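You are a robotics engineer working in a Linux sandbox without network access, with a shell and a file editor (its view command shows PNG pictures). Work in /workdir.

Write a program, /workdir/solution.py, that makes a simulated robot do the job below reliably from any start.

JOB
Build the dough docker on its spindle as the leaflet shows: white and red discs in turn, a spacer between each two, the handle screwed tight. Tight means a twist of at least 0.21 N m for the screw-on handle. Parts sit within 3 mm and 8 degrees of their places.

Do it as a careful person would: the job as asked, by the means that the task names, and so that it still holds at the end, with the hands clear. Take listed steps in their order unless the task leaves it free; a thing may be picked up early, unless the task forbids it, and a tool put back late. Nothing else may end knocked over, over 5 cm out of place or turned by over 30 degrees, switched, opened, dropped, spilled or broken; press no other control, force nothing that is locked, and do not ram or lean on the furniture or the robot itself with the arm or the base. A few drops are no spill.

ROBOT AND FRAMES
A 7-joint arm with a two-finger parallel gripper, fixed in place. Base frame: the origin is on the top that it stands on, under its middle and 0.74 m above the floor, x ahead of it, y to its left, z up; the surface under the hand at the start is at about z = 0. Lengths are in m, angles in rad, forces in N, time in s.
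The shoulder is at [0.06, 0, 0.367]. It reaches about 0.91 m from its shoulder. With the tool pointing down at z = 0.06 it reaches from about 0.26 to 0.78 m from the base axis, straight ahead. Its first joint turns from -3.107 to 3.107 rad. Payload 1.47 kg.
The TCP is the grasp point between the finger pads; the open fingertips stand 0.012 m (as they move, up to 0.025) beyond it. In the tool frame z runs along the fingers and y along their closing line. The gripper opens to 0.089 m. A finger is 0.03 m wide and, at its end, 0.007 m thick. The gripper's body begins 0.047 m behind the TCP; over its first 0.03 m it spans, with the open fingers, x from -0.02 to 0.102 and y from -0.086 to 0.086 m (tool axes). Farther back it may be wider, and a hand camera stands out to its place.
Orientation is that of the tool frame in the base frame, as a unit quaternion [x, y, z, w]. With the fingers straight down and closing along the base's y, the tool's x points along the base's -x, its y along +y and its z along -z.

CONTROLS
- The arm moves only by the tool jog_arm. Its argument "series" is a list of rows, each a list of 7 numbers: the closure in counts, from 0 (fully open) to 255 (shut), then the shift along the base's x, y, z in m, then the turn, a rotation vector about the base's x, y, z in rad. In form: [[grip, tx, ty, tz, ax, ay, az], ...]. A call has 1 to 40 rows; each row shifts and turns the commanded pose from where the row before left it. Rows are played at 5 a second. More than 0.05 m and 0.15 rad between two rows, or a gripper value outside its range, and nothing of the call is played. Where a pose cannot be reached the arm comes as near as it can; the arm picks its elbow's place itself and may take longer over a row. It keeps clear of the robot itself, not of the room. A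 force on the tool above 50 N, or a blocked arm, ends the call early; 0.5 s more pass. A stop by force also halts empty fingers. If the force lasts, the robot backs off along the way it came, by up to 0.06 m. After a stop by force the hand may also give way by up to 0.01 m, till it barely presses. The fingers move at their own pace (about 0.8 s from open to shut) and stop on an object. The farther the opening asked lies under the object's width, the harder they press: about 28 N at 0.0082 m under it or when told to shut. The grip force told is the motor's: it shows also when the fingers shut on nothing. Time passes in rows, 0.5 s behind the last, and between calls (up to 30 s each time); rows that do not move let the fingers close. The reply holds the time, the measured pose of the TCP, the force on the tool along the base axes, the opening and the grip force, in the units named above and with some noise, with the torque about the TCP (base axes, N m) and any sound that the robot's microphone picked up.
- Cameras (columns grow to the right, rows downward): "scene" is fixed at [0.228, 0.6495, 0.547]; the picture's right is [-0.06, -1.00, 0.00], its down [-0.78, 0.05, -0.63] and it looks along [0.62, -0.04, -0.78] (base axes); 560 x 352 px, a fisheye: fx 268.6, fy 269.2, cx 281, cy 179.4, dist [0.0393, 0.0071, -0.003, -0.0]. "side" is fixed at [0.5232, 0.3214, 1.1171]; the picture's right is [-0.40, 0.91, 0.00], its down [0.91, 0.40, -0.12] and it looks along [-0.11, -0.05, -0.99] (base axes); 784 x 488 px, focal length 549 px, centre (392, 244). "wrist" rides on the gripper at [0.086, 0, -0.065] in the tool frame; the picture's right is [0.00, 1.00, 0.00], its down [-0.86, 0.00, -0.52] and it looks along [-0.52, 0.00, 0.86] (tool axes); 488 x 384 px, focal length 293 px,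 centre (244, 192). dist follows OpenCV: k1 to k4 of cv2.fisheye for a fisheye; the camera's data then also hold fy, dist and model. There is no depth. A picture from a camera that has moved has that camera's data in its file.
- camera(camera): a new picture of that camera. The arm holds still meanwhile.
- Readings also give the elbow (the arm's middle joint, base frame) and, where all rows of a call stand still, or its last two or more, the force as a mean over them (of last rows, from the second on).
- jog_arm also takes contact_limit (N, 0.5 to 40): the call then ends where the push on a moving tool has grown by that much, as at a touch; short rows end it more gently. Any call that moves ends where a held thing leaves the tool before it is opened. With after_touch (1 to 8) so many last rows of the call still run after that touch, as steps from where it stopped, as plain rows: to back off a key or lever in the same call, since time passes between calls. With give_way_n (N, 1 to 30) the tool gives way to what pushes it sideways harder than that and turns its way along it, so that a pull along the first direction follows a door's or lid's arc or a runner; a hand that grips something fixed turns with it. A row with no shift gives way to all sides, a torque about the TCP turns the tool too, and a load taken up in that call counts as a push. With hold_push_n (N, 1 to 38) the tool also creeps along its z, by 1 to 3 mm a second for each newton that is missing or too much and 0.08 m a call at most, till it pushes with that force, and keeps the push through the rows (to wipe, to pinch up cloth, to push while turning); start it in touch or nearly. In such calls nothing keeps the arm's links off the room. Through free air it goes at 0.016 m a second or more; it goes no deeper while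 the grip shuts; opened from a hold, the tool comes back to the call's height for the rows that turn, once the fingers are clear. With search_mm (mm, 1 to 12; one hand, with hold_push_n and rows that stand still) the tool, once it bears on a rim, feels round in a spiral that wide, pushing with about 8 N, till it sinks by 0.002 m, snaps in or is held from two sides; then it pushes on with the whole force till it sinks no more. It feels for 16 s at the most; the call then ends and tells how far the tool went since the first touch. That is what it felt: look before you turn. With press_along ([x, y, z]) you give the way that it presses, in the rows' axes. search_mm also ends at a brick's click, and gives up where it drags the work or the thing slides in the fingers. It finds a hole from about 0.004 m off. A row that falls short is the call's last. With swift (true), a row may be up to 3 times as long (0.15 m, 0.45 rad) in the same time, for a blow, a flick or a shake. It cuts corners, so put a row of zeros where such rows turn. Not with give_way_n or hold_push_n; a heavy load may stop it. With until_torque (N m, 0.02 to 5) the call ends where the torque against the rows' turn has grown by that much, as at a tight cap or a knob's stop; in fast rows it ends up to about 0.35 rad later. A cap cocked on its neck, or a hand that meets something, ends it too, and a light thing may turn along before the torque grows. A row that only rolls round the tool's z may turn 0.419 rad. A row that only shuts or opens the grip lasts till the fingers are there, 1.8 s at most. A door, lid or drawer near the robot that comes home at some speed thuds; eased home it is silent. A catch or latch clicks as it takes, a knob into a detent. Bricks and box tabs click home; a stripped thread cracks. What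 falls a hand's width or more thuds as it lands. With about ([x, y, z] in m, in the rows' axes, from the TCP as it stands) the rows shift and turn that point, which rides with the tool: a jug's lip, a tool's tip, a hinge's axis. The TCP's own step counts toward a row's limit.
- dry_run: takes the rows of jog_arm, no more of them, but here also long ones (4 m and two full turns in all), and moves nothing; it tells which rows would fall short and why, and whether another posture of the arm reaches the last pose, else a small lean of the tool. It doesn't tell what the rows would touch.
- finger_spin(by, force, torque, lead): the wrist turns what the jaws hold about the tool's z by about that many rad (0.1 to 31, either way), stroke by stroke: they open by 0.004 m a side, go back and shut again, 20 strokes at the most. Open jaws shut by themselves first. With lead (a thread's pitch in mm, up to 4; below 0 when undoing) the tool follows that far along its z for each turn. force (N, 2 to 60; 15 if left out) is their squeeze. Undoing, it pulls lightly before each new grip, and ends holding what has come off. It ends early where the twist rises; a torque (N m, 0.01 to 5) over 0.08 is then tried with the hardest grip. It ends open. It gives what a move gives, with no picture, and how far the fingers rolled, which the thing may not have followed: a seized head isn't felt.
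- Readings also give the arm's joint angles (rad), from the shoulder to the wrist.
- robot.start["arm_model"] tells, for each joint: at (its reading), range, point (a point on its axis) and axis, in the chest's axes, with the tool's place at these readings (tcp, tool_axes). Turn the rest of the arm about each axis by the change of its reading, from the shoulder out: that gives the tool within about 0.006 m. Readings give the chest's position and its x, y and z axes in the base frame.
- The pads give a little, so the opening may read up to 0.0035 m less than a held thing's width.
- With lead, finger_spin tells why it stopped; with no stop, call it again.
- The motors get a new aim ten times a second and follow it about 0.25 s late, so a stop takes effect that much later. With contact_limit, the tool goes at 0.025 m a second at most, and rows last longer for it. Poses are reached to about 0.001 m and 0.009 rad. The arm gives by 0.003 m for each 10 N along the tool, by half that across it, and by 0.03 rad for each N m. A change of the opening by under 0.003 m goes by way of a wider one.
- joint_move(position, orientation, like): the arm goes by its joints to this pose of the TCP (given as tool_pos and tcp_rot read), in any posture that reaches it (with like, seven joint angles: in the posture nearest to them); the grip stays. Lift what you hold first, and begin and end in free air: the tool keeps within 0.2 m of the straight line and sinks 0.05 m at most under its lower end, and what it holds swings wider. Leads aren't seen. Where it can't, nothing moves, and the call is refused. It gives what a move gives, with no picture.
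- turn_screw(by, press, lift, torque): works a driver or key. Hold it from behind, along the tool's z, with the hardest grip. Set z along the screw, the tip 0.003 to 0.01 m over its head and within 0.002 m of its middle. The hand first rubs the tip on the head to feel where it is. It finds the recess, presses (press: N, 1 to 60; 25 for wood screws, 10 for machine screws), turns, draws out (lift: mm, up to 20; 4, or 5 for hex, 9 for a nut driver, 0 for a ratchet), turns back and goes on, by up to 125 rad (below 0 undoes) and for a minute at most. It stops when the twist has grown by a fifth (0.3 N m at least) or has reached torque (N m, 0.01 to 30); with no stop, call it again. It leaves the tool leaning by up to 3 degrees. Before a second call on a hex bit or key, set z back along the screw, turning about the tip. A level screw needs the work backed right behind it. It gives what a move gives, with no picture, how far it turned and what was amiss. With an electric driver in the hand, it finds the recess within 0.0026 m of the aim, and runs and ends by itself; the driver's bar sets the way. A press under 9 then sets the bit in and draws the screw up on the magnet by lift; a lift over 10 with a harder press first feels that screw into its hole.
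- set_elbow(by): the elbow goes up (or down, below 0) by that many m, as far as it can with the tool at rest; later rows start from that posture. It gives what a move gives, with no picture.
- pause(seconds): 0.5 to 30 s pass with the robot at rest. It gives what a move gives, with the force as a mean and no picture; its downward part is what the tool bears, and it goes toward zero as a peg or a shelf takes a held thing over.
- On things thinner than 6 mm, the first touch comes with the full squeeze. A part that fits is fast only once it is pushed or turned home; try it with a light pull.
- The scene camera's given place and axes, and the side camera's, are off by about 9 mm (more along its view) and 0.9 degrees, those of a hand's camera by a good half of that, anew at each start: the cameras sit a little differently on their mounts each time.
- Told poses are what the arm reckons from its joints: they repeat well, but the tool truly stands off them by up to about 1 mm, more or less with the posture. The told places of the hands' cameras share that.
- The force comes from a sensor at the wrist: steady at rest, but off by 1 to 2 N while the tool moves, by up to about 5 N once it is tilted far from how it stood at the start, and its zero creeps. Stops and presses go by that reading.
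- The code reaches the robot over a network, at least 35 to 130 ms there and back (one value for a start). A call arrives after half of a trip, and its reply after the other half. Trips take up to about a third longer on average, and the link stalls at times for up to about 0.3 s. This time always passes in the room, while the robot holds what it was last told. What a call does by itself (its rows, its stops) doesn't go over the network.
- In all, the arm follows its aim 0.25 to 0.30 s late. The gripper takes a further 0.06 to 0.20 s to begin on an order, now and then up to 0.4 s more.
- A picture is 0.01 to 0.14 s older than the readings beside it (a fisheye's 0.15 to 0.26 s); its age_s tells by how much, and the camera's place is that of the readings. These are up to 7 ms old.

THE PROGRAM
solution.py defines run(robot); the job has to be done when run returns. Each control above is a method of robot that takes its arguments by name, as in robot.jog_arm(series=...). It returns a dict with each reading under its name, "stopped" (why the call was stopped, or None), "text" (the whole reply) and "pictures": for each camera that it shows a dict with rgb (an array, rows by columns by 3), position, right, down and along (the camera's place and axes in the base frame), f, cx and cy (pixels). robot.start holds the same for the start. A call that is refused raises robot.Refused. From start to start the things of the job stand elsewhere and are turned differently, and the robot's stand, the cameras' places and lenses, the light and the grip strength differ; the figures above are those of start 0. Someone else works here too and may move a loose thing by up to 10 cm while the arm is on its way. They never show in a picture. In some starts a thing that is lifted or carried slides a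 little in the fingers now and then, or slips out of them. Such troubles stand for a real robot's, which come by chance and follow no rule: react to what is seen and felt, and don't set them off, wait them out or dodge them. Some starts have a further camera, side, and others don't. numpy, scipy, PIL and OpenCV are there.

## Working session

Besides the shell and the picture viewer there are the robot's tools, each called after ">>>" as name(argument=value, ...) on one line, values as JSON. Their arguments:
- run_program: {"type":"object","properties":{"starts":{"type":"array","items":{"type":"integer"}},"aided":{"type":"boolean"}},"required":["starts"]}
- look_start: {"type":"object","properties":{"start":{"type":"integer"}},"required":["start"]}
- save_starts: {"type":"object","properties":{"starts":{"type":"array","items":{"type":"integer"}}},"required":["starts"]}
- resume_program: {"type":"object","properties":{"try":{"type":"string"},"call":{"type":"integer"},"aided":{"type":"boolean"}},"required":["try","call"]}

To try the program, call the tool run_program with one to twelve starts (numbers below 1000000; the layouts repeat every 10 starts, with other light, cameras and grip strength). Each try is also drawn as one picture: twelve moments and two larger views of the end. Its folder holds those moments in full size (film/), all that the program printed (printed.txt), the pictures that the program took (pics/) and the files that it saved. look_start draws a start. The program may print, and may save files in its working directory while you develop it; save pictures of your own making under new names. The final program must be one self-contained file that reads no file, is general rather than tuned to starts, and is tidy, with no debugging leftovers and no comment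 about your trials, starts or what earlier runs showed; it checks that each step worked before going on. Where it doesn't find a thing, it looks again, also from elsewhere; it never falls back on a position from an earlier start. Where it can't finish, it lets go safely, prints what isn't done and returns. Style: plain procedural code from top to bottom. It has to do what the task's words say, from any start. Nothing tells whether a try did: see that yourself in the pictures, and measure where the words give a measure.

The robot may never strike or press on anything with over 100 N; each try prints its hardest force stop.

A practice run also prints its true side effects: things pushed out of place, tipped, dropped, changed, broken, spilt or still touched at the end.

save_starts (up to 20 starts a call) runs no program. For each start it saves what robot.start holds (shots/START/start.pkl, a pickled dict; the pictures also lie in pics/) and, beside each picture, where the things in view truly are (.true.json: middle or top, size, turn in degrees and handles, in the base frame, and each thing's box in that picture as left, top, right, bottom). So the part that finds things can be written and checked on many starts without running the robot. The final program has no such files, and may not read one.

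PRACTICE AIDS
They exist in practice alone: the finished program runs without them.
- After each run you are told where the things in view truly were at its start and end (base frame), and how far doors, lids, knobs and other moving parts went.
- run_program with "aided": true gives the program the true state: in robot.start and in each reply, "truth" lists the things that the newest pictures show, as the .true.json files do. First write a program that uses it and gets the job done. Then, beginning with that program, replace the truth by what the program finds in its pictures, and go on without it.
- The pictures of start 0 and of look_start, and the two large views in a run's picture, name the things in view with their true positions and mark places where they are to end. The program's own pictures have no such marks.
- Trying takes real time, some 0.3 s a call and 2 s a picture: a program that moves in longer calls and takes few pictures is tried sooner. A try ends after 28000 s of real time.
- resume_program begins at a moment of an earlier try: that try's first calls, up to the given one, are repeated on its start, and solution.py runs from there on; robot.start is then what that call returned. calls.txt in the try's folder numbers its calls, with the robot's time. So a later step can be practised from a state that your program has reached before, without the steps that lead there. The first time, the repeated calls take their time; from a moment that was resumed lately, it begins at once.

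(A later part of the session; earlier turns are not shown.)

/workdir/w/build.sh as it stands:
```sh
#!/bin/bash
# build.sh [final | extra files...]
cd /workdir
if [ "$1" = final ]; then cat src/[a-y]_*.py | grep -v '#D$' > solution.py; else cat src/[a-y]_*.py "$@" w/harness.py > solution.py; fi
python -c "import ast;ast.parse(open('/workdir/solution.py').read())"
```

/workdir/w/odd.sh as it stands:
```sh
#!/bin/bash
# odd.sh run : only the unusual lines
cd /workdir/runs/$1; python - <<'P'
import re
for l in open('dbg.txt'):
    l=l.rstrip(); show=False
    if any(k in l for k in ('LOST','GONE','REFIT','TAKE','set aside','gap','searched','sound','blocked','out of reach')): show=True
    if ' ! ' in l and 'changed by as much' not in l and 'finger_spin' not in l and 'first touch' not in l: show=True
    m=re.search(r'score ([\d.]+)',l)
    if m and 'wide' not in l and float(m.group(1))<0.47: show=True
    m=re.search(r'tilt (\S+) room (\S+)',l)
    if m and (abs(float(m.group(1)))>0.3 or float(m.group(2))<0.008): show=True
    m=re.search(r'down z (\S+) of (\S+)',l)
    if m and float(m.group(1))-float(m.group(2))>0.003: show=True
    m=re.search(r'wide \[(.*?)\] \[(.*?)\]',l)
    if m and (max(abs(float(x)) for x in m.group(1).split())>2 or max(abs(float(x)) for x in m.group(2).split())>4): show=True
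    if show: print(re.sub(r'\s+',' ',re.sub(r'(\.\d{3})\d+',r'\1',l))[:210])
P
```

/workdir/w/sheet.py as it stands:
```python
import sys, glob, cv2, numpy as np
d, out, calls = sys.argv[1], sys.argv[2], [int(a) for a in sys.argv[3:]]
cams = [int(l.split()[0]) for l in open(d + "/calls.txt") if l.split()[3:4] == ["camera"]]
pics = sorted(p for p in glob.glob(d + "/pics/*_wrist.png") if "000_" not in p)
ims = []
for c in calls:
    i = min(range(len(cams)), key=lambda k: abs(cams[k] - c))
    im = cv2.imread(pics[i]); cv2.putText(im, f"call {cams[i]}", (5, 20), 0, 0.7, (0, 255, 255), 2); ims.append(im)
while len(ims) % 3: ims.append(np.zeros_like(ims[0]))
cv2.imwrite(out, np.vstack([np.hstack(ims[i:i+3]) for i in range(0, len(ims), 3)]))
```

View /workdir/w/s11909.png

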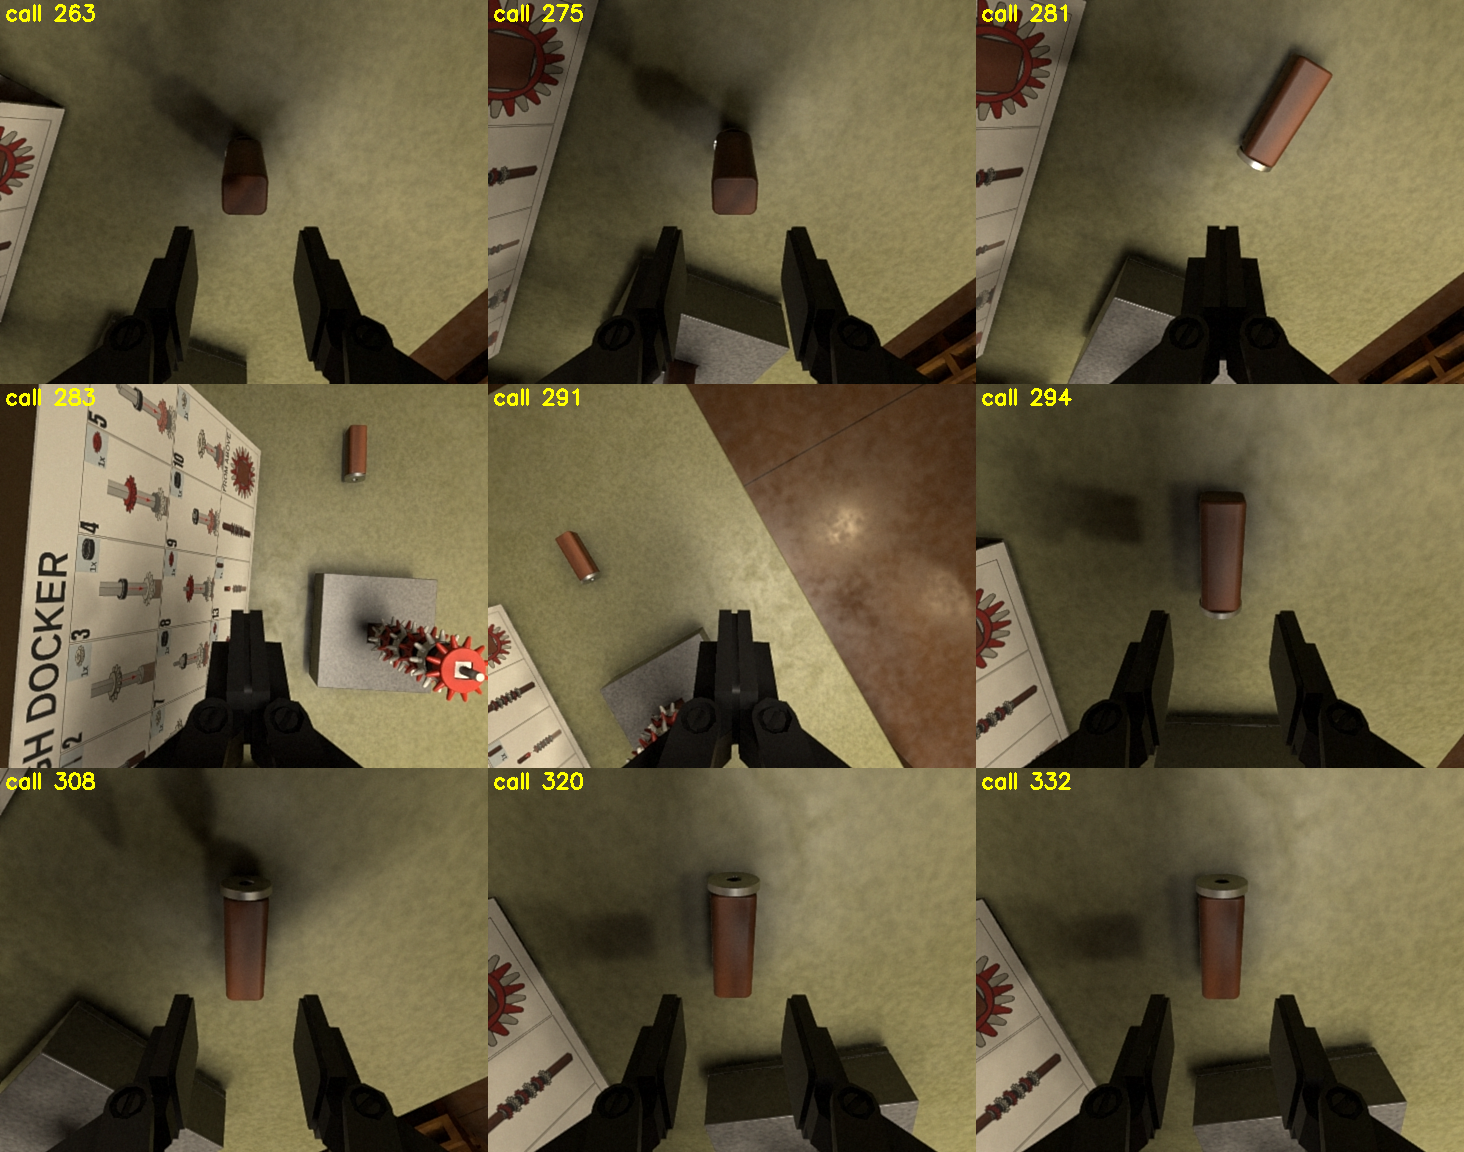

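```bash
cd /workdir && cat w/harness.py; cat w/resume.py; cat w/dev.py; cat w/ed.py
```

```text
# ---- development harness
import pickle, time
np.set_printoptions(precision=4, suppress=True, linewidth=200)
LOG = []
def dbg(*a):
    with open('dbg.txt', 'a') as f: print(f'[{len(LOG)}]', *a, file=f)
KEPT = {}
def keep(name, obj): KEPT[name] = pickle.loads(pickle.dumps(obj))
class Spy:
    def __init__(s, r): s.r = r; s.start = r.start; s.Refused = r.Refused
    def __getattr__(s, name):
        def call(**k):
            rep = getattr(s.r, name)(**k)
            LOG.append((name, k, rep))
            if rep.get('stopped') or 'out of reach' in rep['text'] or 'sound' in rep['text'].lower() or name in ('finger_spin',): dbg('   !', name, rep.get('tool_pos'), rep.get('width'), rep.get('ft_force'), [l[:110] for l in rep['text'].split('\n') if not l.startswith('joints allow') and l.split(':')[0] not in ('clock','tool_pos','tcp_rot','ft_force','ft_torque','width','grasp_force','joint angles','elbow','chest position','chest axes','mean force')])
            return rep
        return call
job = run
def run(robot):
    t0 = time.time()
    try: job(Spy(robot))
    finally:
        pickle.dump(LOG, open('log.pkl', 'wb')); pickle.dump(KEPT, open('kept.pkl', 'wb')); print('calls', len(LOG), 'real s', round(time.time() - t0), 'clock', [r['clock'] for _, _, r in LOG if 'clock' in r][-1])
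# usage: python w/resume.py RUN KEY [python statements]  -> writes w/r.py to be appended after the sources
import sys,pickle,base64,zlib
from types import SimpleNamespace as Record
K=pickle.load(open(f'/workdir/runs/{sys.argv[1]}/kept.pkl','rb'))
if len(sys.argv)<3: print([(k,round(v['spindle'].stack_top,4)) for k,v in K.items() if k.startswith('w_')]); sys.exit()
st=dict(K[sys.argv[2]]); st.pop('reading',None); st.setdefault('held',None); st.setdefault('handle_fell',False); st.setdefault('offset',st['mount'][:3]*0)
blob=base64.b64encode(zlib.compress(pickle.dumps(st))).decode()
extra=sys.argv[3] if len(sys.argv)>3 else 'pass'
open('/workdir/w/r.py','w').write(f'''
import base64,zlib,pickle
def run(robot):
    w = Record(robot=robot, **pickle.loads(zlib.decompress(base64.b64decode("{blob}"))))
    note(w, robot.start); count = 99
    {extra}
    done = int(round((w.spindle.stack_top - COLLAR_TOP) / 0.011)); to_do = (ORDER + ["handle"])[done:][:count]
    keep("state", {{k: v for k, v in vars(w).items() if k != "robot"}})
    try:
        while to_do:
            add_part(w, to_do[0]); to_do.pop(0)
        print("Done")
    except Trouble as trouble:
        let_go(w); print("Not done", trouble)
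''')
import pickle,glob,sys,time,json,os
os.environ['OMP_NUM_THREADS']='1'; os.environ['OPENBLAS_NUM_THREADS']='1'
for f in sorted(glob.glob('/workdir/src/[a-y]_*.py')): exec(compile(open(f).read(),f,'exec'))
np.set_printoptions(precision=4,suppress=True,linewidth=170)
def kind_of(t):
    return {'pin disc':'red' if t['size'][0]<0.0575 else 'white','spacer ring':'spacer','docker spindle':'spindle','screw-on handle':'handle'}.get(t['name'],t['name'])
def load(s):
    S=pickle.load(open(f'/workdir/runs/008_start{s}/survey.pkl','rb')); T={}
    for r in S:
        for t in r['truth']: T[(t['name'],tuple(t['centre']))]=t
    T=[Record(kind=kind_of(t),p=np.array(t['centre']),yaw=np.radians(t['yaw']),size=t['size']) for t in T.values()]
    return [view_of(r['pictures']['wrist'],0.0887,np.zeros(6)) for r in S],T
STARTS=[0,1,2,3,4,5,16,7,8,9]
def draw(view,things,sc=2):
    im=cv2.resize(view.image[:,:,::-1].clip(0,255).astype(np.uint8),None,fx=sc,fy=sc,interpolation=cv2.INTER_CUBIC)
    for t in things:
        for p in project(view,outline(t,view.eye)[0]): cv2.circle(im,tuple(((p+0.5)*sc-0.5).round().astype(int).tolist()),1 if sc>2 else 0,(0,255,0),-1)
    return im
def dbg(*a): print(*a)
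def replay(d,mount=None):
    L=pickle.load(open(f'/workdir/runs/{d}/log.pkl','rb')); K=pickle.load(open(f'/workdir/runs/{d}/kept.pkl','rb')); w=Record(**{'handle_fell':False,'held':None,**K['state']},kept=K); V={}; width=0.0887
    for i,(n,k,r) in enumerate(L):
        width=r.get('width',width)
        if n=='camera':
            v=view_of(r['pictures']['wrist'],width,w.mount); mark_colours(w,v); v.truth=r.get('truth',[]); v.width=width; V[i+1]=v
    return w,V,L
def crop(view,things,p,half=40,sc=4,gain=None):
    c=project(view,p); im=cv2.getRectSubPix(view.image[:,:,::-1].copy(),(2*half,2*half),tuple(c.tolist()))
    im=im*(gain or 230/np.percentile(im,99)); im=cv2.resize(im,None,fx=sc,fy=sc,interpolation=cv2.INTER_CUBIC).clip(0,255).astype(np.uint8)
    for t,col in zip(things,[(0,255,0),(0,0,255),(255,128,0)]*9):
        for q in project(view,outline(t,view.eye)[0]): cv2.circle(im,tuple(((q-c+half)*sc-0.5).round().astype(int).tolist()),1,col,-1)
    return im
def tile(ims,cols,out='/workdir/w/a.png'):
    ims=list(ims)
    while len(ims)%cols: ims.append(ims[0]*0)
    cv2.imwrite(out,np.vstack([np.hstack(ims[i:i+cols]) for i in range(0,len(ims),cols)]))
def edit(f,*pairs):
    s=open(f).read()
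    for a,b in pairs:
        assert s.count(a)==1,(f,a,s.count(a)); s=s.replace(a,b)
    open(f,'w').write(s)
def swap(f,first,nxt,new):
    s=open(f).read(); a=s.index(first); b=s.index(nxt) if nxt else len(s); open(f,'w').write(s[:a]+new+s[b:])
```

```bash
cd /workdir && cp solution.py w/final_v1.py && w/build.sh && cat src/d_find.py | sed -n 1,214p
```

```text
# ---------------------------------------------------------------- finding the things

ON_TABLE = [0.004, 0.004, 0.0001, 0.002, 0.002, 0.3]  # how unsure a resting part is: shifts, then turns


def best_fit(view, things, *settings):
    return max((fit(view, thing, *settings) for thing in things), key=lambda found: found.score)


def hues(view):
    tones = cv2.GaussianBlur(view.tones, (0, 0), 1.5)
    return tones[..., [0, 2]] - tones[..., 1:2]


def learn_colours(w, views):
    """The hues of the grey holder and of the table round it, in this light."""
    def typical(offsets):
        pixels = [project(view, w.spindle.pose[0] + offsets) for view in views]
        return np.median(np.vstack([sample(hues(view), at)[sample(view.clear, at) > 0.9]
                                    for view, at in zip(views, pixels)]), 0)
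    w.grey = typical(circle(0.055, HOLDER_TOP, 40)[0])
    w.table_hue = typical(circle(0.14, 0, 60)[0]) - w.grey


def mark_colours(w, view):
    """Masks of the picture: table and brown wood."""
    hue = hues(view) - w.grey
    depth = np.clip(hue @ w.table_hue / (w.table_hue @ w.table_hue), 0.5, 2.0)
    table = np.linalg.norm(hue - depth[..., None] * w.table_hue, axis=2) < 0.025 + 0.04 * depth
    view.table = view.clear * table
    view.brown = view.clear * (~table & (hue[..., 0] > 0.08) & (hue[..., 1] < -0.3 * hue[..., 0]))


def spot_holder(view, stack_top):
    """Likely poses of the spindle, from the square top of its holder."""
    cell = 0.003
    pixels, points = plan_of(view, HOLDER_TOP, cell)
    field = edge_field(view, pixels, cell)
    yaws, scores = np.arange(30) * np.pi / 60, []
    for yaw in yaws:
        at = stencil(0.115, cell) * np.exp(-1j * yaw)
        on_edge = np.exp(-((np.maximum(abs(at.real), abs(at.imag)) - 0.077) / cell) ** 2)
        scores.append(match_edges(field, on_edge, np.where(abs(at.real) > abs(at.imag), 1, 1j) * np.exp(1j * yaw)))
    score, best = np.max(scores, 0), np.argmax(scores, 0)
    guesses = [Record(kind="spindle", pose=(points[at] * [1, 1, 0], about_z(yaws[best[at]])), stack_top=stack_top)
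               for at in peaks(score, 0.3, 3)]
    found = [fit(view, guess, [0.004, 0.004, 0.005, 0.012, 0.012, 0.1], (5, 4, 3, 2, 1.5)) for guess in guesses]
    return [thing for thing in found if thing.score > 0.55 and thing.share > 0.55]


def spot_discs(view, floor):
    """Discs lying at height `floor`, from the twelvefold beat of their pins."""
    cell = 0.00125
    pixels, points = plan_of(view, floor + 0.006, cell)
    plan = sample(smoothed(view, cell), pixels) @ np.float32([[1, 0.3], [-1, 0.3], [0, 0.3]])
    at = stencil(0.03, cell)
    band = np.exp(-((abs(at) - 0.0245) / 0.003) ** 2)
    band /= band.sum()
    wave = band * unit_complex(at) ** 12
    beat = filtered(plan, wave.real) + 1j * filtered(plan, wave.imag)
    variance = filtered(plan ** 2, band) - filtered(plan, band) ** 2
    score = np.sqrt(2 * abs(beat) ** 2 / (np.maximum(variance, 0) + 0.004)).max(2).astype(np.float32)
    found = []
    for at in peaks(score * sample(view.clear, pixels), 0.35):
        hub = np.median(sample(view.tones, project(view, points[at] + circle(0.0145, 0.006, 24)[0])), 0)
        kind = "red" if hub[0] - hub[1] > 0.25 else "white"
        yaws = np.angle(beat[at][int(kind == "white")]) / 12 - PIN_PHASE[kind] + np.arange(3) * np.pi / 6
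        found.append(best_fit(view, [Record(kind=kind, pose=(points[at], about_z(yaw))) for yaw in yaws], ON_TABLE))
    return [thing for thing in found if thing.score > 0.55 and thing.share > 0.6]


def spot_spacers(view, floor):
    """Spacers lying at height `floor`, from the two circles of their top."""
    cell = 0.00125
    pixels, points = plan_of(view, floor + 0.01, cell)
    at = stencil(0.019, cell)
    rims = np.exp(-((abs(at) - 0.0158) / cell) ** 2) + np.exp(-((abs(at) - 0.0105) / cell) ** 2)
    score = match_edges(edge_field(view, pixels, cell), rims, at)
    found = []
    for at in peaks(score, 0.5):
        sight = (points[at] - view.eye) / (view.eye[2] - points[at][2]) * [1, 1, 0]
        middles = [points[at] - 0.005 * UP + drop * sight for drop in (0, 0.005, 0.01)]
        found.append(best_fit(view, [Record(kind="spacer", pose=(p, np.eye(3))) for p in middles], ON_TABLE, (2, 1.5)))
    return found


def spot_handles(view, floor):
    """Handles standing at height `floor`, from a narrow brown patch all along their axis."""
    cell = 0.003
    _, points = plan_of(view, floor, cell)
    plans = [sample(view.brown, project(view, points + z * UP)) for z in (0.012, 0.03, 0.05, 0.07)]
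    score = np.min([cv2.blur(plan, (7, 7)) for plan in plans], 0) - cv2.blur(np.mean(plans, 0), (25, 25))
    found = []
    for at in peaks(score, 0.35, 4):
        middle = points[at] + HEIGHT["handle"] / 2 * UP
        guesses = [Record(kind="handle", pose=(middle, about_z(yaw))) for yaw in np.arange(6) * np.pi / 12]
        found.append(best_fit(view, guesses, ON_TABLE))
        if found[-1].score < 0.55 and np.linalg.norm(middle - view.eye) < 0.3:
            found.append(best_fit(view, guesses, ON_TABLE, (10, 8, 6, 4, 3, 2, 1.5)))
    return [thing for thing in found if thing.score > 0.44 and thing.share > 0.6]


def fit_toppled(view, guess):
    """Fits a lying handle. Its score also counts the colours: wood all along, and bare steel at the threaded end."""
    found = fit(view, guess, ON_TABLE, (6, 4, 3, 2, 1.5))
    p, axes = found.pose
    wood = np.array([[x, y, 0.012] for x in np.linspace(-0.034, 0.026, 9) for y in (-0.008, 0.008)])
    steel = np.array([[x, y, 0.015] for x in (0.033, 0.036) for y in (-0.004, 0, 0.004)])
    wood, steel = project(view, p + wood @ axes.T), project(view, p + steel @ axes.T)
    colours = sample(view.brown, wood).mean() + sample(view.clear - view.table - 1.5 * view.brown, steel).mean()
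    found.score = 0.7 * found.score + 0.2 * colours
    return found


def spot_toppled(view, floor):
    """Handles lying at height `floor`, from a brown bar that stands alone."""
    cell = 0.003
    pixels, points = plan_of(view, floor + 0.02, cell)
    plan, yaws, scores = sample(view.brown, pixels), np.arange(18) * np.pi / 18, []
    for yaw in yaws:
        at = stencil(0.065, cell) * np.exp(-1j * yaw)
        bar, frame = (abs(at.real) < 0.034) & (abs(at.imag) < 0.012), (abs(at.real) < 0.055) & (abs(at.imag) < 0.03)
        scores.append(filtered(plan, bar / bar.sum() - (frame & ~bar) / (frame & ~bar).sum()))
    score, best, found = np.max(scores, 0), np.argmax(scores, 0), []
    for at in peaks(score, 0.4, 3):
        middle = points[at] + (HEIGHT["toppled"] / 2 - 0.02) * UP
        fits = [fit_toppled(view, Record(kind="toppled", pose=(middle + ahead * heading(yaw), about_z(yaw))))
                for yaw in yaws[best[at]] + [0, np.pi] for ahead in (-0.007, -0.002, 0.003, 0.008)]
        found.append(max(fits, key=lambda thing: thing.score))
        dbg("  TOPPLED", found[-1].pose[0], round(np.degrees(yaw_of(found[-1].pose[1]))), [round(float(f.score), 2) for f in fits]) if found[-1].score > 0.45 else 0  #D
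    return [thing for thing in found if thing.score > 0.56 and thing.share > 0.6]


def table_round(view, thing):
    """The share of table in a ring round the thing's foot."""
    ring = project(view, thing.pose[0] * [1, 1, 0] + circle(RADIUS[thing.kind] + 0.012, 0, 36)[0])
    return sample(view.table, ring).sum() / max(sample(view.clear, ring).sum(), 12)


def on_holder(w, thing):
    u, v, _ = (thing.pose[0] - w.spindle.pose[0]) @ w.spindle.pose[1]
    return max(abs(u), abs(v)) < HOLDER_HALF and np.hypot(u, v) > RADIUS[thing.kind] + 0.008


def spot_parts(w, view, floor):
    """All loose parts that the view shows on the table, or on the holder if `floor` is the height of its top."""
    parts = spot_discs(view, floor)
    handles = spot_handles(view, floor) + (spot_toppled(view, floor) if w.spindle.stack_top > SHAFT_TOP else [])
    for thing in sorted(handles, key=lambda thing: -thing.score) + spot_spacers(view, floor):
        stands_out = thing.score > 0.5 if floor else table_round(view, thing) > 0.55
        alone = all(gap(thing, other) > max(RADIUS[thing.kind], RADIUS[other.kind]) + 0.01 for other in parts)
        if stands_out and alone:
            parts.append(thing)
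    return [thing for thing in parts if on_holder(w, thing) == (floor > 0) and not hidden(w, view, thing.pose[0])]


def hidden(w, view, point):
    """Whether the stack or the leaflet stands between the camera and the point, where no loose part can show."""
    foot, top = w.spindle.pose[0], w.spindle.stack_top
    if top > COLLAR_TOP and behind_post(point[None] - foot, view.eye - foot, 0.025, top - 0.025)[0]:
        return True
    if w.leaflet is None:
        return False
    corner, side, top = on_leaflet(w.leaflet[None], np.array([0, 1, 0]), np.array([0, 0, 1]))[0]
    directions = np.c_[side - corner, top - corner, point - view.eye]
    across, up, share = np.linalg.lstsq(directions, point - corner, rcond=None)[0]
    return abs(across) < LEAFLET_WIDTH / 2 and 0 < up < LEAFLET_LENGTH + 0.04 and -0.03 < share < 1


def gap(a, b):
    return np.linalg.norm((a.pose[0] - b.pose[0])[:2])


def on_leaflet(guesses, across, up):
    """Points of the sheet, for each guess (x, y, yaw) of the middle of its foot and the way it leans."""
    foot, away = guesses[:, None] * [1, 1, 0], heading(guesses[:, None, 2])
    slope = np.cos(LEAFLET_SLOPE) * away + np.sin(LEAFLET_SLOPE) * UP
    return foot + across[:, None] * np.cross(UP, away) + up[:, None] * slope


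def leaflet_contrast(views, guesses, margin):
    """How much brighter the views are just inside the border of each guessed sheet than just outside it."""
    long, short = np.linspace(-0.45, 0.45, 10) * LEAFLET_WIDTH, np.linspace(0.07, 0.93, 7) * LEAFLET_LENGTH

    def border(grown):
        side = 0 * short + LEAFLET_WIDTH / 2 + grown
        return on_leaflet(guesses, np.r_[long, long, -side, side],
                          np.r_[0 * long - grown, 0 * long + LEAFLET_LENGTH + grown, short, short])

    inner, outer, total = border(-margin), border(margin), 0
    normal = np.cos(LEAFLET_SLOPE) * UP - np.sin(LEAFLET_SLOPE) * heading(guesses[:, 2])
    for view in views:
        both = np.dstack([smoothed(view, margin)[..., 2], view.clear])
        inside, outside = sample(both, project(view, inner)), sample(both, project(view, outer))
        shown = inside[..., 1] * outside[..., 1] > 0.99
        contrast = shown * np.clip(inside[..., 0] - outside[..., 0] - 0.1, -0.3, 0.3)
        total += contrast.sum(1) * (np.sum((view.eye - guesses * [1, 1, 0]) * normal, 1) > 0.03)
    return total


def find_leaflet(w, views):
    """Where the leaflet stands, facing the holder, as (x, y, yaw), or None."""
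    grid = np.meshgrid(np.arange(0.09, 0.42, 0.025), np.arange(-0.3, 0.31, 0.04), np.arange(48) * np.pi / 24)
    back, aside, yaw = (axis.reshape(-1, 1) for axis in grid)
    away = heading(yaw[:, 0])
    guesses = w.spindle.pose[0] * [1, 1, 0] + back * away + aside * np.cross(UP, away) + yaw * UP
    nudges = np.stack(np.meshgrid(*[[-1, 0, 1]] * 3), -1).reshape(-1, 3) * [1, 1, 5]
    for margin, kept in ((0.025, 200), (0.018, 100), (0.013, 50), (0.01, 20), (0.007, 20)):
        best = guesses[np.argsort(-leaflet_contrast(views, guesses, margin))[:kept]]
        guesses = (best[:, None] + 0.5 * margin * nudges).reshape(-1, 3)
    contrast = leaflet_contrast(views, guesses, 0.007)
    return guesses[contrast.argmax()] if contrast.max() > 2 else None
```

>>> run_program(starts=[11909], aided=true)

```text
start 11909: the program ran to its end; ended at 608 s after 362 calls; force stops 0; side effects: none; picture: runs/021_start11909/film.png
truly, at the start (base frame, m): pin disc middle [0.288, 0.27, 0.006], turned 97.0 degrees; spacer ring middle [0.4, 0.495, 0.005], turned 56.0 degrees; pin disc middle [0.123, 0.27, 0.006], turned 114.0 degrees; spacer ring middle [0.348, 0.625, 0.005], turned 94.0 degrees; pin disc middle [0.175, 0.175, 0.006], turned 136.0 degrees; spacer ring middle [0.345, 0.723, 0.005], turned 101.0 degrees; pin disc middle [0.387, 0.188, 0.006], turned -168.0 degrees; spacer ring middle [0.098, 0.436, 0.005], turned 87.0 degrees; pin disc middle [0.271, 0.113, 0.006], turned 153.0 degrees; spacer ring middle [0.219, 0.586, 0.005], turned 96.0 degrees; pin disc middle [0.155, 0.084, 0.006], turned -177.0 degrees; screw-on handle middle [0.18, 0.709, 0.039], turned 117.0 degrees; leaflet middle [-0.052, 0.471, 0.133], turned 89.0 degrees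; docker spindle middle [0.22, 0.42, 0.12], turned 90.0 degrees; granite holder middle [0.22, 0.42, 0.028], turned 90.0 degrees
truly, at the end (base frame, m): pin disc middle [0.22, 0.42, 0.095], turned 90.0 degrees; spacer ring middle [0.22, 0.42, 0.193], turned 140.0 degrees; pin disc middle [0.22, 0.42, 0.16], turned -180.0 degrees; spacer ring middle [0.22, 0.42, 0.106], turned 139.0 degrees; pin disc middle [0.22, 0.42, 0.182], turned 180.0 degrees; spacer ring middle [0.22, 0.42, 0.171], turned 124.0 degrees; pin disc middle [0.22, 0.42, 0.117], turned -179.0 degrees; spacer ring middle [0.22, 0.42, 0.149], turned 178.0 degrees; pin disc middle [0.22, 0.42, 0.139], turned -180.0 degrees; spacer ring middle [0.22, 0.421, 0.128], turned 139.0 degrees; pin disc middle [0.22, 0.42, 0.204], turned -90.0 degrees; screw-on handle middle [0.164, 0.63, 0.014], turned 170.0 degrees; docker spindle middle [0.22, 0.42, 0.12], turned 90.0 degrees; leaflet middle [-0.052, 0.471, 0.133], turned 89.0 degrees; granite holder middle [0.22, 0.42, 0.028], turned 90.0 degrees
Not done: a handle couldn't be put on the spindle. Still to go on: handle.
calls 362 real s 1086 clock 608.0
```

```bash
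cd /workdir; w/odd.sh 021_start11909 | cut -c1-230; echo; grep -n "pick \|TOPPLED" runs/021_start11909/dbg.txt | tail -40 | cut -c1-200
```

```text
[111] ! jog_arm [0.242, 0.436, 0.281] 0.0 [-1.8, 1.3, 0.1] ['heard: thud', 'stopped in row 12: the held thing left the tool; the commanded pose is now the measured one']
[112] LOST spacer [0.246 0.436 0.280]
[114] stack [ 0.087 2.421 -2.271] score 0.15 share 1.00
[116] stack [ 0.062 0.282 -0.859] score 0.24 share 1.00
[118] stack [ 0.310 1.259 -0.378 ] score 0.23 share 1.00
[121] TAKE BACK 0.023
[160] pick spacer [0.346 0.723 0.005 ] twist 0.00 tilt 0.36 room 0.019 cost 0.36
[218] pick red [0.156 0.084 0.006 ] twist -0.93 tilt -0.55 room 0.007 cost 1.09
[224] set aside at [0.343 0.149 0.025]
[240] held [-0.518 0.089 -0.033] [ 0. 0. -0.6] score 0.29 share 0.96
[240] wide [-0.334 -0.196 -1.715] [ 4.9 -0.4 -0.1] score 0.77 share 0.95
[256] ! jog_arm [0.183, 0.702, 0.143] 0.0 [0.1, 0.6, -0.1] ['stopped in row 7: the held thing left the tool; the commanded pose is now the measured one']
[257] LOST handle [0.183 0.702 0.143]
[266] LOST toppled [0.120 0.689 0.111]
[267] ! jog_arm [0.119, 0.689, 0.111] 0.0 [-0.5, 0.8, 0.2] ['stopped in row 1: the held thing left the tool; the commanded pose is now the measured one']
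[275] set aside at [0.165 0.631 0.024]
[287] ! jog_arm [0.165, 0.632, 0.111] 0.0 [0.0, 0.7, -0.4] ['stopped in row 7: the held thing left the tool; the commanded pose is now the measured one']
[288] LOST toppled [0.166 0.632 0.111]
[293] REFIT 0.40
[297] set aside at [0.165 0.631 0.024]
[309] set aside at [0.165 0.631 0.024]
[320] set aside at [0.165 0.631 0.024]
[332] set aside at [0.165 0.631 0.024]
[340] REFIT 0.42
[344] set aside at [0.165 0.630 0.024]
[356] set aside at [0.165 0.631 0.025]

147:[259]   TOPPLED [0.1203 0.6902 0.0138] 11 [0.46, 0.85, 0.84, 0.85, 0.51, 0.61, 0.61, 0.61]
148:[259]   TOPPLED [0.1203 0.6902 0.0138] 11 [0.83, 0.84, 0.84, 0.85, 0.51, 0.6, 0.61, 0.61]
149:[259]   TOPPLED [0.1203 0.6902 0.0138] 11 [0.84, 0.85, 0.85, 0.85, 0.51, 0.6, 0.61, 0.61]
150:[259]   TOPPLED [0.1252 0.6784 0.0697] 10 [0.52, 0.49, 0.49, 0.47, 0.29, 0.34, 0.35, 0.37]
151:[260] pick handle [0.1203 0.6902 0.0138] twist -1.30 tilt 0.00 room 0.036 cost 1.83
152:[262]   TOPPLED [0.1198 0.6896 0.0137] 10 [0.32, 0.43, 0.69, 0.54, 0.33, 0.42, 0.5, 0.45]
153:[262]   TOPPLED [-0.0029  0.6297  0.0137] -157 [0.18, 0.23, 0.4, 0.47, 0.53, 0.44, 0.42, 0.44]
158:[268]   TOPPLED [0.1276 0.6921 0.0137] 9 [0.34, 0.48, 0.48, 0.71, 0.35, 0.56, 0.58, 0.51]
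159:[268]   TOPPLED [0.1276 0.6921 0.0137] 9 [0.35, 0.48, 0.67, 0.69, 0.35, 0.46, 0.58, 0.51]
160:[268]   TOPPLED [-0.1219  0.8465  0.0138] -77 [0.18, 0.17, 0.31, 0.31, 0.24, 0.32, 0.27, 0.45]
161:[269] pick handle [0.1276 0.6921 0.0137] twist -1.31 tilt 0.00 room 0.036 cost 1.83
162:[271]   TOPPLED [0.1282 0.6915 0.0137] 9 [0.29, 0.37, 0.41, 0.66, 0.34, 0.48, 0.48, 0.43]
163:[271]   TOPPLED [0.1284 0.6915 0.0137] 9 [0.31, 0.42, 0.66, 0.68, 0.34, 0.4, 0.46, 0.43]
169:[281] pick handle [0.1652 0.6313 0.0138] twist -0.00 tilt 0.00 room 0.036 cost 1.80
170:[283]   TOPPLED [0.1659 0.6317 0.0138] 80 [0.27, 0.43, 0.55, 0.58, 0.3, 0.45, 0.43, 0.4]
171:[283]   TOPPLED [0.008  0.6166 0.0138] 50 [0.19, 0.36, 0.53, 0.44, 0.39, 0.27, 0.35, 0.28]
176:[290]   TOPPLED [0.1658 0.6317 0.0138] 80 [0.78, 0.78, 0.78, 0.77, 0.47, 0.5, 0.53, 0.5]
177:[290]   TOPPLED [0.1677 0.6263 0.0697] 77 [0.53, 0.6, 0.6, 0.5, 0.39, 0.42, 0.42, 0.44]
178:[290]   TOPPLED [0.4354 0.3472 0.0698] -91 [0.22, 0.25, 0.26, 0.27, 0.45, 0.46, 0.44, 0.46]
179:[291] pick handle [0.1658 0.6317 0.0138] twist -0.01 tilt 0.00 room 0.036 cost 1.80
180:[293]   TOPPLED [0.1662 0.6315 0.0138] 81 [0.28, 0.28, 0.42, 0.56, 0.37, 0.44, 0.4, 0.39]
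181:[293]   TOPPLED [0.1661 0.6314 0.0138] 81 [0.25, 0.42, 0.56, 0.56, 0.28, 0.46, 0.46, 0.38]
182:[293]   TOPPLED [0.0083 0.6158 0.0138] 51 [0.3, 0.49, 0.49, 0.37, 0.37, 0.35, 0.34, 0.27]
189:[303] pick handle [0.1652 0.6313 0.0138] twist 0.00 tilt 0.00 room 0.036 cost 1.80
190:[305]   TOPPLED [0.1652 0.6312 0.0138] 80 [0.25, 0.29, 0.42, 0.59, 0.36, 0.44, 0.42, 0.41]
191:[305]   TOPPLED [0.165  0.6304 0.0137] 81 [0.29, 0.42, 0.6, 0.6, 0.31, 0.44, 0.42, 0.39]
192:[305]   TOPPLED [0.0067 0.6152 0.0138] 57 [0.19, 0.17, 0.23, 0.45, 0.31, 0.32, 0.41, 0.34]
197:[314] pick handle [0.1652 0.6313 0.0138] twist 0.00 tilt 0.00 room 0.036 cost 1.80
198:[316]   TOPPLED [0.1656 0.633  0.0138] 81 [0.25, 0.28, 0.41, 0.59, 0.36, 0.44, 0.42, 0.42]
199:[316]   TOPPLED [0.1656 0.6331 0.0138] 81 [0.3, 0.42, 0.59, 0.59, 0.29, 0.42, 0.45, 0.41]
200:[316]   TOPPLED [0.0068 0.616  0.0138] 61 [0.36, 0.53, 0.35, 0.3, 0.39, 0.33, 0.31, 0.27]
206:[326] pick handle [0.1652 0.6313 0.0138] twist -0.00 tilt 0.00 room 0.036 cost 1.80
207:[328]   TOPPLED [0.165  0.6326 0.0138] 80 [0.28, 0.42, 0.58, 0.62, 0.31, 0.38, 0.47, 0.44]
208:[328]   TOPPLED [0.0078 0.6166 0.0138] 50 [0.16, 0.17, 0.4, 0.5, 0.31, 0.29, 0.25, 0.28]
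214:[338] pick handle [0.1652 0.6313 0.0138] twist -0.00 tilt 0.00 room 0.036 cost 1.80
215:[340]   TOPPLED [0.165  0.6314 0.0138] 81 [0.27, 0.42, 0.53, 0.54, 0.29, 0.48, 0.47, 0.42]
216:[340]   TOPPLED [0.0077 0.6163 0.0138] 50 [0.17, 0.38, 0.52, 0.47, 0.37, 0.29, 0.25, 0.3]
223:[350] pick handle [0.1652 0.6313 0.0138] twist -0.00 tilt 0.00 room 0.036 cost 1.80
224:[352]   TOPPLED [0.1651 0.632  0.0138] 81 [0.26, 0.41, 0.41, 0.58, 0.28, 0.47, 0.37, 0.42]
225:[352]   TOPPLED [0.0076 0.6164 0.0138] 50 [0.28, 0.5, 0.48, 0.33, 0.38, 0.34, 0.36, 0.29]
```

```bash
cd /workdir && awk '{printf "%s:%s%.1f ", $1, substr($4,1,1), $2-t; t=$2; if ($4=="dry_run") printf "\n"} END{print ""}' runs/020_start11909/calls.txt | head -24; python w/sheet.py runs/020_start11909 w/s11909b.png 160 168 170 189 197 200 216 230 240
```

```text
1:j2.4 2:j1.1 3:c0.1 4:j4.5 5:c0.0 6:j6.7 7:c0.0 8:j4.4 9:c0.1 10:j2.0 11:c0.1 12:j2.2 13:c0.1 14:j2.2 15:c0.0 16:j2.3 17:c0.1 18:j2.1 19:c0.1 20:d12.5 
21:j2.4 22:c0.1 23:j1.2 24:j3.8 25:j1.6 26:j2.0 27:j2.9 28:c0.1 29:j1.2 30:j1.8 31:j3.0 32:j2.4 33:j1.4 34:j1.2 35:c0.1 36:d0.5 
37:j2.8 38:c0.1 39:j1.1 40:j3.8 41:j1.6 42:j2.0 43:j3.0 44:c0.1 45:j1.1 46:j1.8 47:j3.2 48:j2.5 49:j1.4 50:j1.2 51:c0.1 52:j1.2 53:j1.6 54:d0.3 
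55:j3.2 56:c0.0 57:j1.2 58:j3.9 59:j1.6 60:j2.0 61:j3.4 62:c0.1 63:j1.2 64:j1.8 65:j3.3 66:j2.3 67:j1.6 68:j1.2 69:c0.1 70:j1.2 71:j1.8 72:d0.5 
73:j2.8 74:c0.1 75:j1.1 76:j3.8 77:j1.6 78:j2.0 79:j3.0 80:c0.1 81:j1.1 82:j1.8 83:j3.0 84:j2.5 85:j1.4 86:j1.2 87:c0.1 88:j1.2 89:j1.8 90:d0.3 
91:j3.2 92:c0.1 93:j1.2 94:j3.8 95:j1.6 96:j2.0 97:j3.8 98:c0.1 99:j1.2 100:j1.9 101:j2.9 102:j2.4 103:j1.4 104:j1.2 105:c0.1 106:d0.5 
107:j2.6 108:c0.1 109:j1.2 110:j3.8 111:j1.6 112:j2.0 113:j3.0 114:c0.1 115:j1.1 116:j1.8 117:j3.0 118:j2.5 119:j1.6 120:j1.2 121:c0.1 122:d0.4 
123:j3.0 124:c0.1 125:j1.2 126:j3.7 127:j1.7 128:j2.0 129:j3.6 130:c0.1 131:j1.2 132:j1.8 133:j3.0 134:j2.4 135:j1.6 136:j1.2 137:c0.1 138:j1.2 139:j1.8 140:d0.4 
141:j2.6 142:c0.1 143:j1.1 144:j3.9 145:j1.6 146:j2.0 147:j4.4 148:c0.1 149:j1.0 150:j1.9 151:j3.0 152:j2.1 153:j1.6 154:j1.2 155:c0.0 156:j1.3 157:j1.7 158:d0.2 
159:j3.4 160:c0.1 161:j1.2 162:j3.8 163:j1.4 164:j2.0 165:j1.3 166:d0.3 
167:j1.0 168:c0.0 169:j3.2 170:c0.1 171:d0.7 
172:j2.0 173:c0.1 174:j1.2 175:j3.8 176:j1.7 177:j2.0 178:j4.2 179:c0.1 180:j1.9 181:j1.8 182:j3.2 183:j1.8 184:j1.6 185:j1.2 186:c0.0 187:d0.2 
188:j2.6 189:c0.1 190:j1.3 191:j3.7 192:j1.6 193:j2.1 194:j1.9 195:p1.3 196:j2.0 197:c0.1 198:d0.8 
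199:j2.6 200:c0.1 201:j1.1 202:j3.8 203:j1.6 204:j2.0 205:j3.0 206:c0.1 207:j1.1 208:j1.8 209:j3.0 210:j1.2 211:j1.4 212:j1.2 213:c0.1 214:d0.2 
215:j4.4 216:c0.1 217:j1.1 218:j3.8 219:j1.6 220:j2.0 221:j1.6 222:j3.4 223:p1.3 224:j1.8 225:j1.4 226:j2.0 227:j1.6 228:d0.1 
229:j2.6 230:c0.1 231:j1.1 232:j3.8 233:j1.6 234:j2.0 235:j2.2 236:p1.3 237:j1.8 238:j1.4 239:j2.7 240:c0.0 241:j2.6 242:c0.1 243:d0.8 
244:j3.9 245:c0.0 246:j1.3 247:j3.8 248:j1.5 249:j2.0 250:j3.4 251:c0.2 252:j1.2 253:j1.9 254:j3.1 255:j1.0 256:j1.6 257:j1.2 258:c0.1 259:j1.2 260:j1.2 261:d0.1 
262:j3.2 263:c0.1 264:j1.2 265:j3.8 266:j1.6 267:j2.0 268:j1.3 269:j3.4 270:p1.3 271:j1.6 272:j1.4 273:d0.1 
274:j1.5 275:c0.1 276:j1.4 277:j3.8 278:j1.6 279:j2.0 280:j0.8 281:c0.1 282:j3.2 283:c0.1 284:j2.5 285:c0.1 286:j2.9 287:c0.1 288:j2.6 289:c0.1 290:j3.3 291:c0.1 292:d1.4 
293:j2.6 294:c0.1 295:j1.3 296:j3.8 297:j1.6 298:j2.0 299:j4.2 300:j3.3 301:p1.3 302:j1.6 303:j1.4 304:j2.1 305:j3.1 306:d0.1 
307:j3.0 308:c0.1 309:j1.6 310:j3.8 311:j1.6 312:j2.0 313:j2.4 314:j3.4 315:p1.3 316:j1.4 317:j1.4 318:d0.1 
319:j1.5 320:c0.1 321:j1.4 322:j3.8 323:j1.6 324:j2.0 325:j1.0 326:j3.5 327:p1.5 328:j1.6 329:j1.4 330:d0.1 
331:j1.5 332:c0.1 333:j1.3 334:j3.9 335:j1.5 336:j2.0 337:j1.2 338:j3.5 339:p1.3 340:j1.5 341:j1.4 342:d0.2 
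343:j1.5 344:c0.1 345:j1.4 346:j3.8 347:j1.6 348:j2.0 349:j1.0 350:j3.5 351:p1.2 352:j1.6 353:j1.4 354:d0.2 
```

View /workdir/w/s11909b.png

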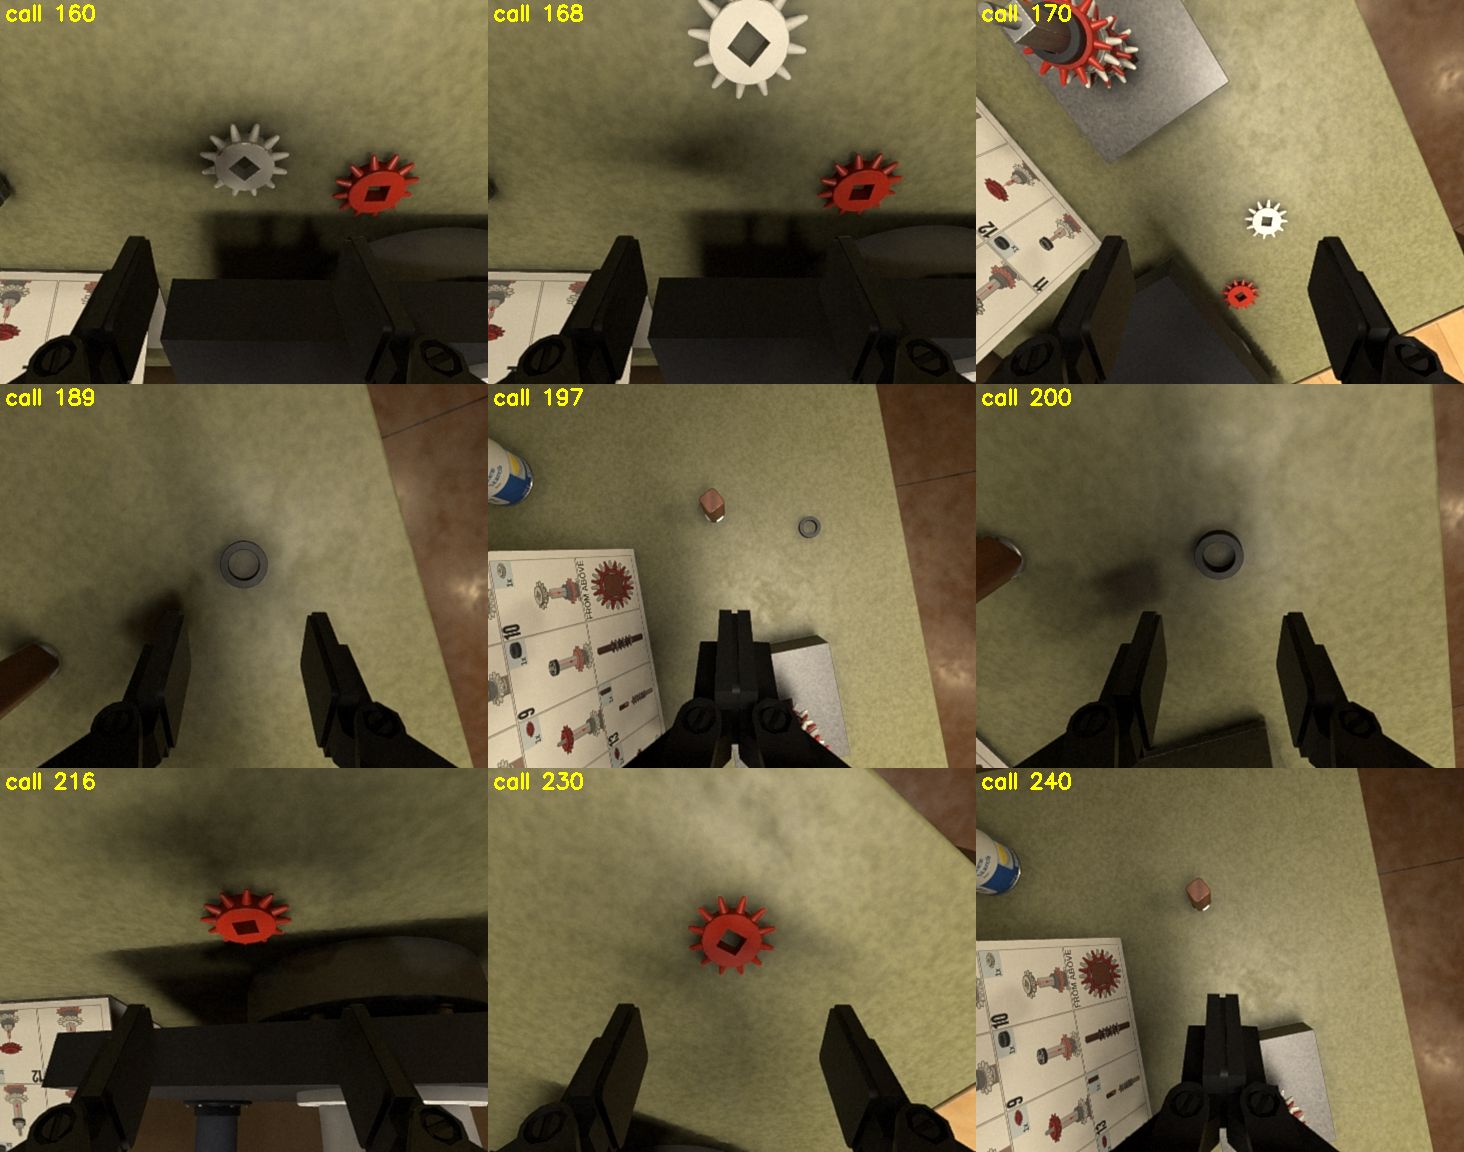

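```bash
cd /workdir && cat > solution.py <<'P'
def run(robot):
    print(robot.start["stopped"]); print(robot.start["text"][:700])
P
```

```text
(no output)
```

>>> resume_program(try="020_start11909", call=235)

```text
start 11909: the program ran to its end; ended at 397 s after 0 calls; force stops 1, the hardest at 50 N; side effects: none; picture: runs/022_start11909/film.png
truly, at the start (base frame, m): pin disc middle [0.288, 0.27, 0.006], turned 97.0 degrees; spacer ring middle [0.4, 0.495, 0.005], turned 56.0 degrees; pin disc middle [0.123, 0.27, 0.006], turned 114.0 degrees; spacer ring middle [0.348, 0.625, 0.005], turned 94.0 degrees; pin disc middle [0.175, 0.175, 0.006], turned 136.0 degrees; spacer ring middle [0.345, 0.723, 0.005], turned 101.0 degrees; pin disc middle [0.387, 0.188, 0.006], turned -168.0 degrees; spacer ring middle [0.098, 0.436, 0.005], turned 87.0 degrees; pin disc middle [0.271, 0.113, 0.006], turned 153.0 degrees; spacer ring middle [0.219, 0.586, 0.005], turned 96.0 degrees; pin disc middle [0.155, 0.084, 0.006], turned -177.0 degrees; screw-on handle middle [0.18, 0.709, 0.039], turned 117.0 degrees; leaflet middle [-0.052, 0.471, 0.133], turned 89.0 degrees; docker spindle middle [0.22, 0.42, 0.12], turned 90.0 degrees; granite holder middle [0.22, 0.42, 0.028], turned 90.0 degrees
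truly, at the end (base frame, m): pin disc middle [0.22, 0.42, 0.095], turned 90.0 degrees; spacer ring middle [0.22, 0.42, 0.149], turned 100.0 degrees; pin disc middle [0.22, 0.42, 0.16], turned -180.0 degrees; spacer ring middle [0.219, 0.42, 0.106], turned 139.0 degrees; pin disc middle [0.22, 0.42, 0.182], turned 180.0 degrees; spacer ring middle [0.219, 0.419, 0.193], turned 134.0 degrees; pin disc middle [0.22, 0.42, 0.117], turned 179.0 degrees; spacer ring middle [0.22, 0.42, 0.171], turned 177.0 degrees; pin disc middle [0.22, 0.42, 0.139], turned -180.0 degrees; spacer ring middle [0.22, 0.421, 0.128], turned 138.0 degrees; pin disc middle [0.327, 0.239, 0.006], turned -149.0 degrees; screw-on handle middle [0.18, 0.709, 0.039], turned 117.0 degrees; docker spindle middle [0.22, 0.42, 0.12], turned 90.0 degrees; granite holder middle [0.22, 0.42, 0.028], turned 90.0 degrees; leaflet middle [-0.052, 0.471, 0.133], turned 89.0 degrees
stopped in row 8: the held thing left the tool; the commanded pose is now the measured one
clock: 397.0
tool_pos: [0.3158, 0.2901, 0.1283]
tcp_rot: [0.785, 0.62, 0.004, 0.001]
ft_force: [1.4, 0.5, 0.3]
ft_torque: [-0.06, 0.21, 0.03]
width: 0.0
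grasp_force: 22.8
joint angles: [0.579, 0.141, 0.258, 2.56, -0.089, 0.44, -0.422]
elbow: [0.1292, 0.0612, 0.6499]
joints allow a turn about the tool's z of: [3.665, -3.316]
chest position: [0.0, -0.0001, 0.3668]
chest axes: [[1.0, 0.0, 0.0], [0.0, 1.0, 0.0], [0.0, 0.0, 1.0]]
stops so far: 1, the hardest at 50 N
stopped in row 8: the held thing left the tool; the commanded pose is now the measured one
```

>>> resume_program(try="020_start11909", call=163)

```text
start 11909: the program ran to its end; ended at 280 s after 0 calls; force stops 1, the hardest at 50 N; side effects: none; picture: runs/023_start11909/film.png
truly, at the start (base frame, m): pin disc middle [0.288, 0.27, 0.006], turned 97.0 degrees; spacer ring middle [0.4, 0.495, 0.005], turned 56.0 degrees; pin disc middle [0.123, 0.27, 0.006], turned 114.0 degrees; spacer ring middle [0.348, 0.625, 0.005], turned 94.0 degrees; pin disc middle [0.175, 0.175, 0.006], turned 136.0 degrees; spacer ring middle [0.345, 0.723, 0.005], turned 101.0 degrees; pin disc middle [0.387, 0.188, 0.006], turned -168.0 degrees; spacer ring middle [0.098, 0.436, 0.005], turned 87.0 degrees; pin disc middle [0.271, 0.113, 0.006], turned 153.0 degrees; spacer ring middle [0.219, 0.586, 0.005], turned 96.0 degrees; pin disc middle [0.155, 0.084, 0.006], turned -177.0 degrees; screw-on handle middle [0.18, 0.709, 0.039], turned 117.0 degrees; leaflet middle [-0.052, 0.471, 0.133], turned 89.0 degrees; docker spindle middle [0.22, 0.42, 0.12], turned 90.0 degrees; granite holder middle [0.22, 0.42, 0.028], turned 90.0 degrees
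truly, at the end (base frame, m): pin disc middle [0.22, 0.42, 0.095], turned 90.0 degrees; spacer ring middle [0.22, 0.42, 0.15], turned 100.0 degrees; pin disc middle [0.22, 0.42, 0.161], turned -180.0 degrees; spacer ring middle [0.219, 0.42, 0.106], turned 139.0 degrees; pin disc middle [0.248, 0.168, 0.006], turned 143.0 degrees; spacer ring middle [0.345, 0.723, 0.005], turned 101.0 degrees; pin disc middle [0.22, 0.42, 0.117], turned 179.0 degrees; spacer ring middle [0.22, 0.42, 0.172], turned 177.0 degrees; pin disc middle [0.22, 0.42, 0.139], turned -180.0 degrees; spacer ring middle [0.22, 0.421, 0.128], turned 138.0 degrees; pin disc middle [0.155, 0.084, 0.006], turned -177.0 degrees; screw-on handle middle [0.18, 0.709, 0.039], turned 117.0 degrees; granite holder middle [0.22, 0.42, 0.028], turned 90.0 degrees; docker spindle middle [0.22, 0.42, 0.12], turned 90.0 degrees; leaflet middle [-0.052, 0.471, 0.133], turned 89.0 degrees
stopped in row 1: the force on the tool passed its limit at 50 N (the readings are from after the stop); the commanded pose is now the measured one
clock: 280.2
tool_pos: [0.1753, 0.1742, 0.0271]
tcp_rot: [0.995, 0.008, -0.099, 0.003]
ft_force: [0.0, 0.4, 1.3]
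mean force: [-0.25, 0.57, 2.91]
ft_torque: [-0.11, 0.03, 0.04]
width: 0.0
grasp_force: 0.1
joint angles: [0.925, 0.318, 0.171, 2.875, 1.15, 0.131, -0.079]
elbow: [0.137, 0.118, 0.6291]
joints allow a turn about the tool's z of: [0.873, -0.873]
chest position: [0.0001, -0.0001, 0.3668]
chest axes: [[1.0, 0.0, 0.0], [0.0, 1.0, 0.0], [0.0, 0.0, 1.0]]
stops so far: 1, the hardest at 50 N
stopped in row 1: the force on the tool passed its limit at 50 N (the readings are from after the stop); the commanded pose is now the measured one
```

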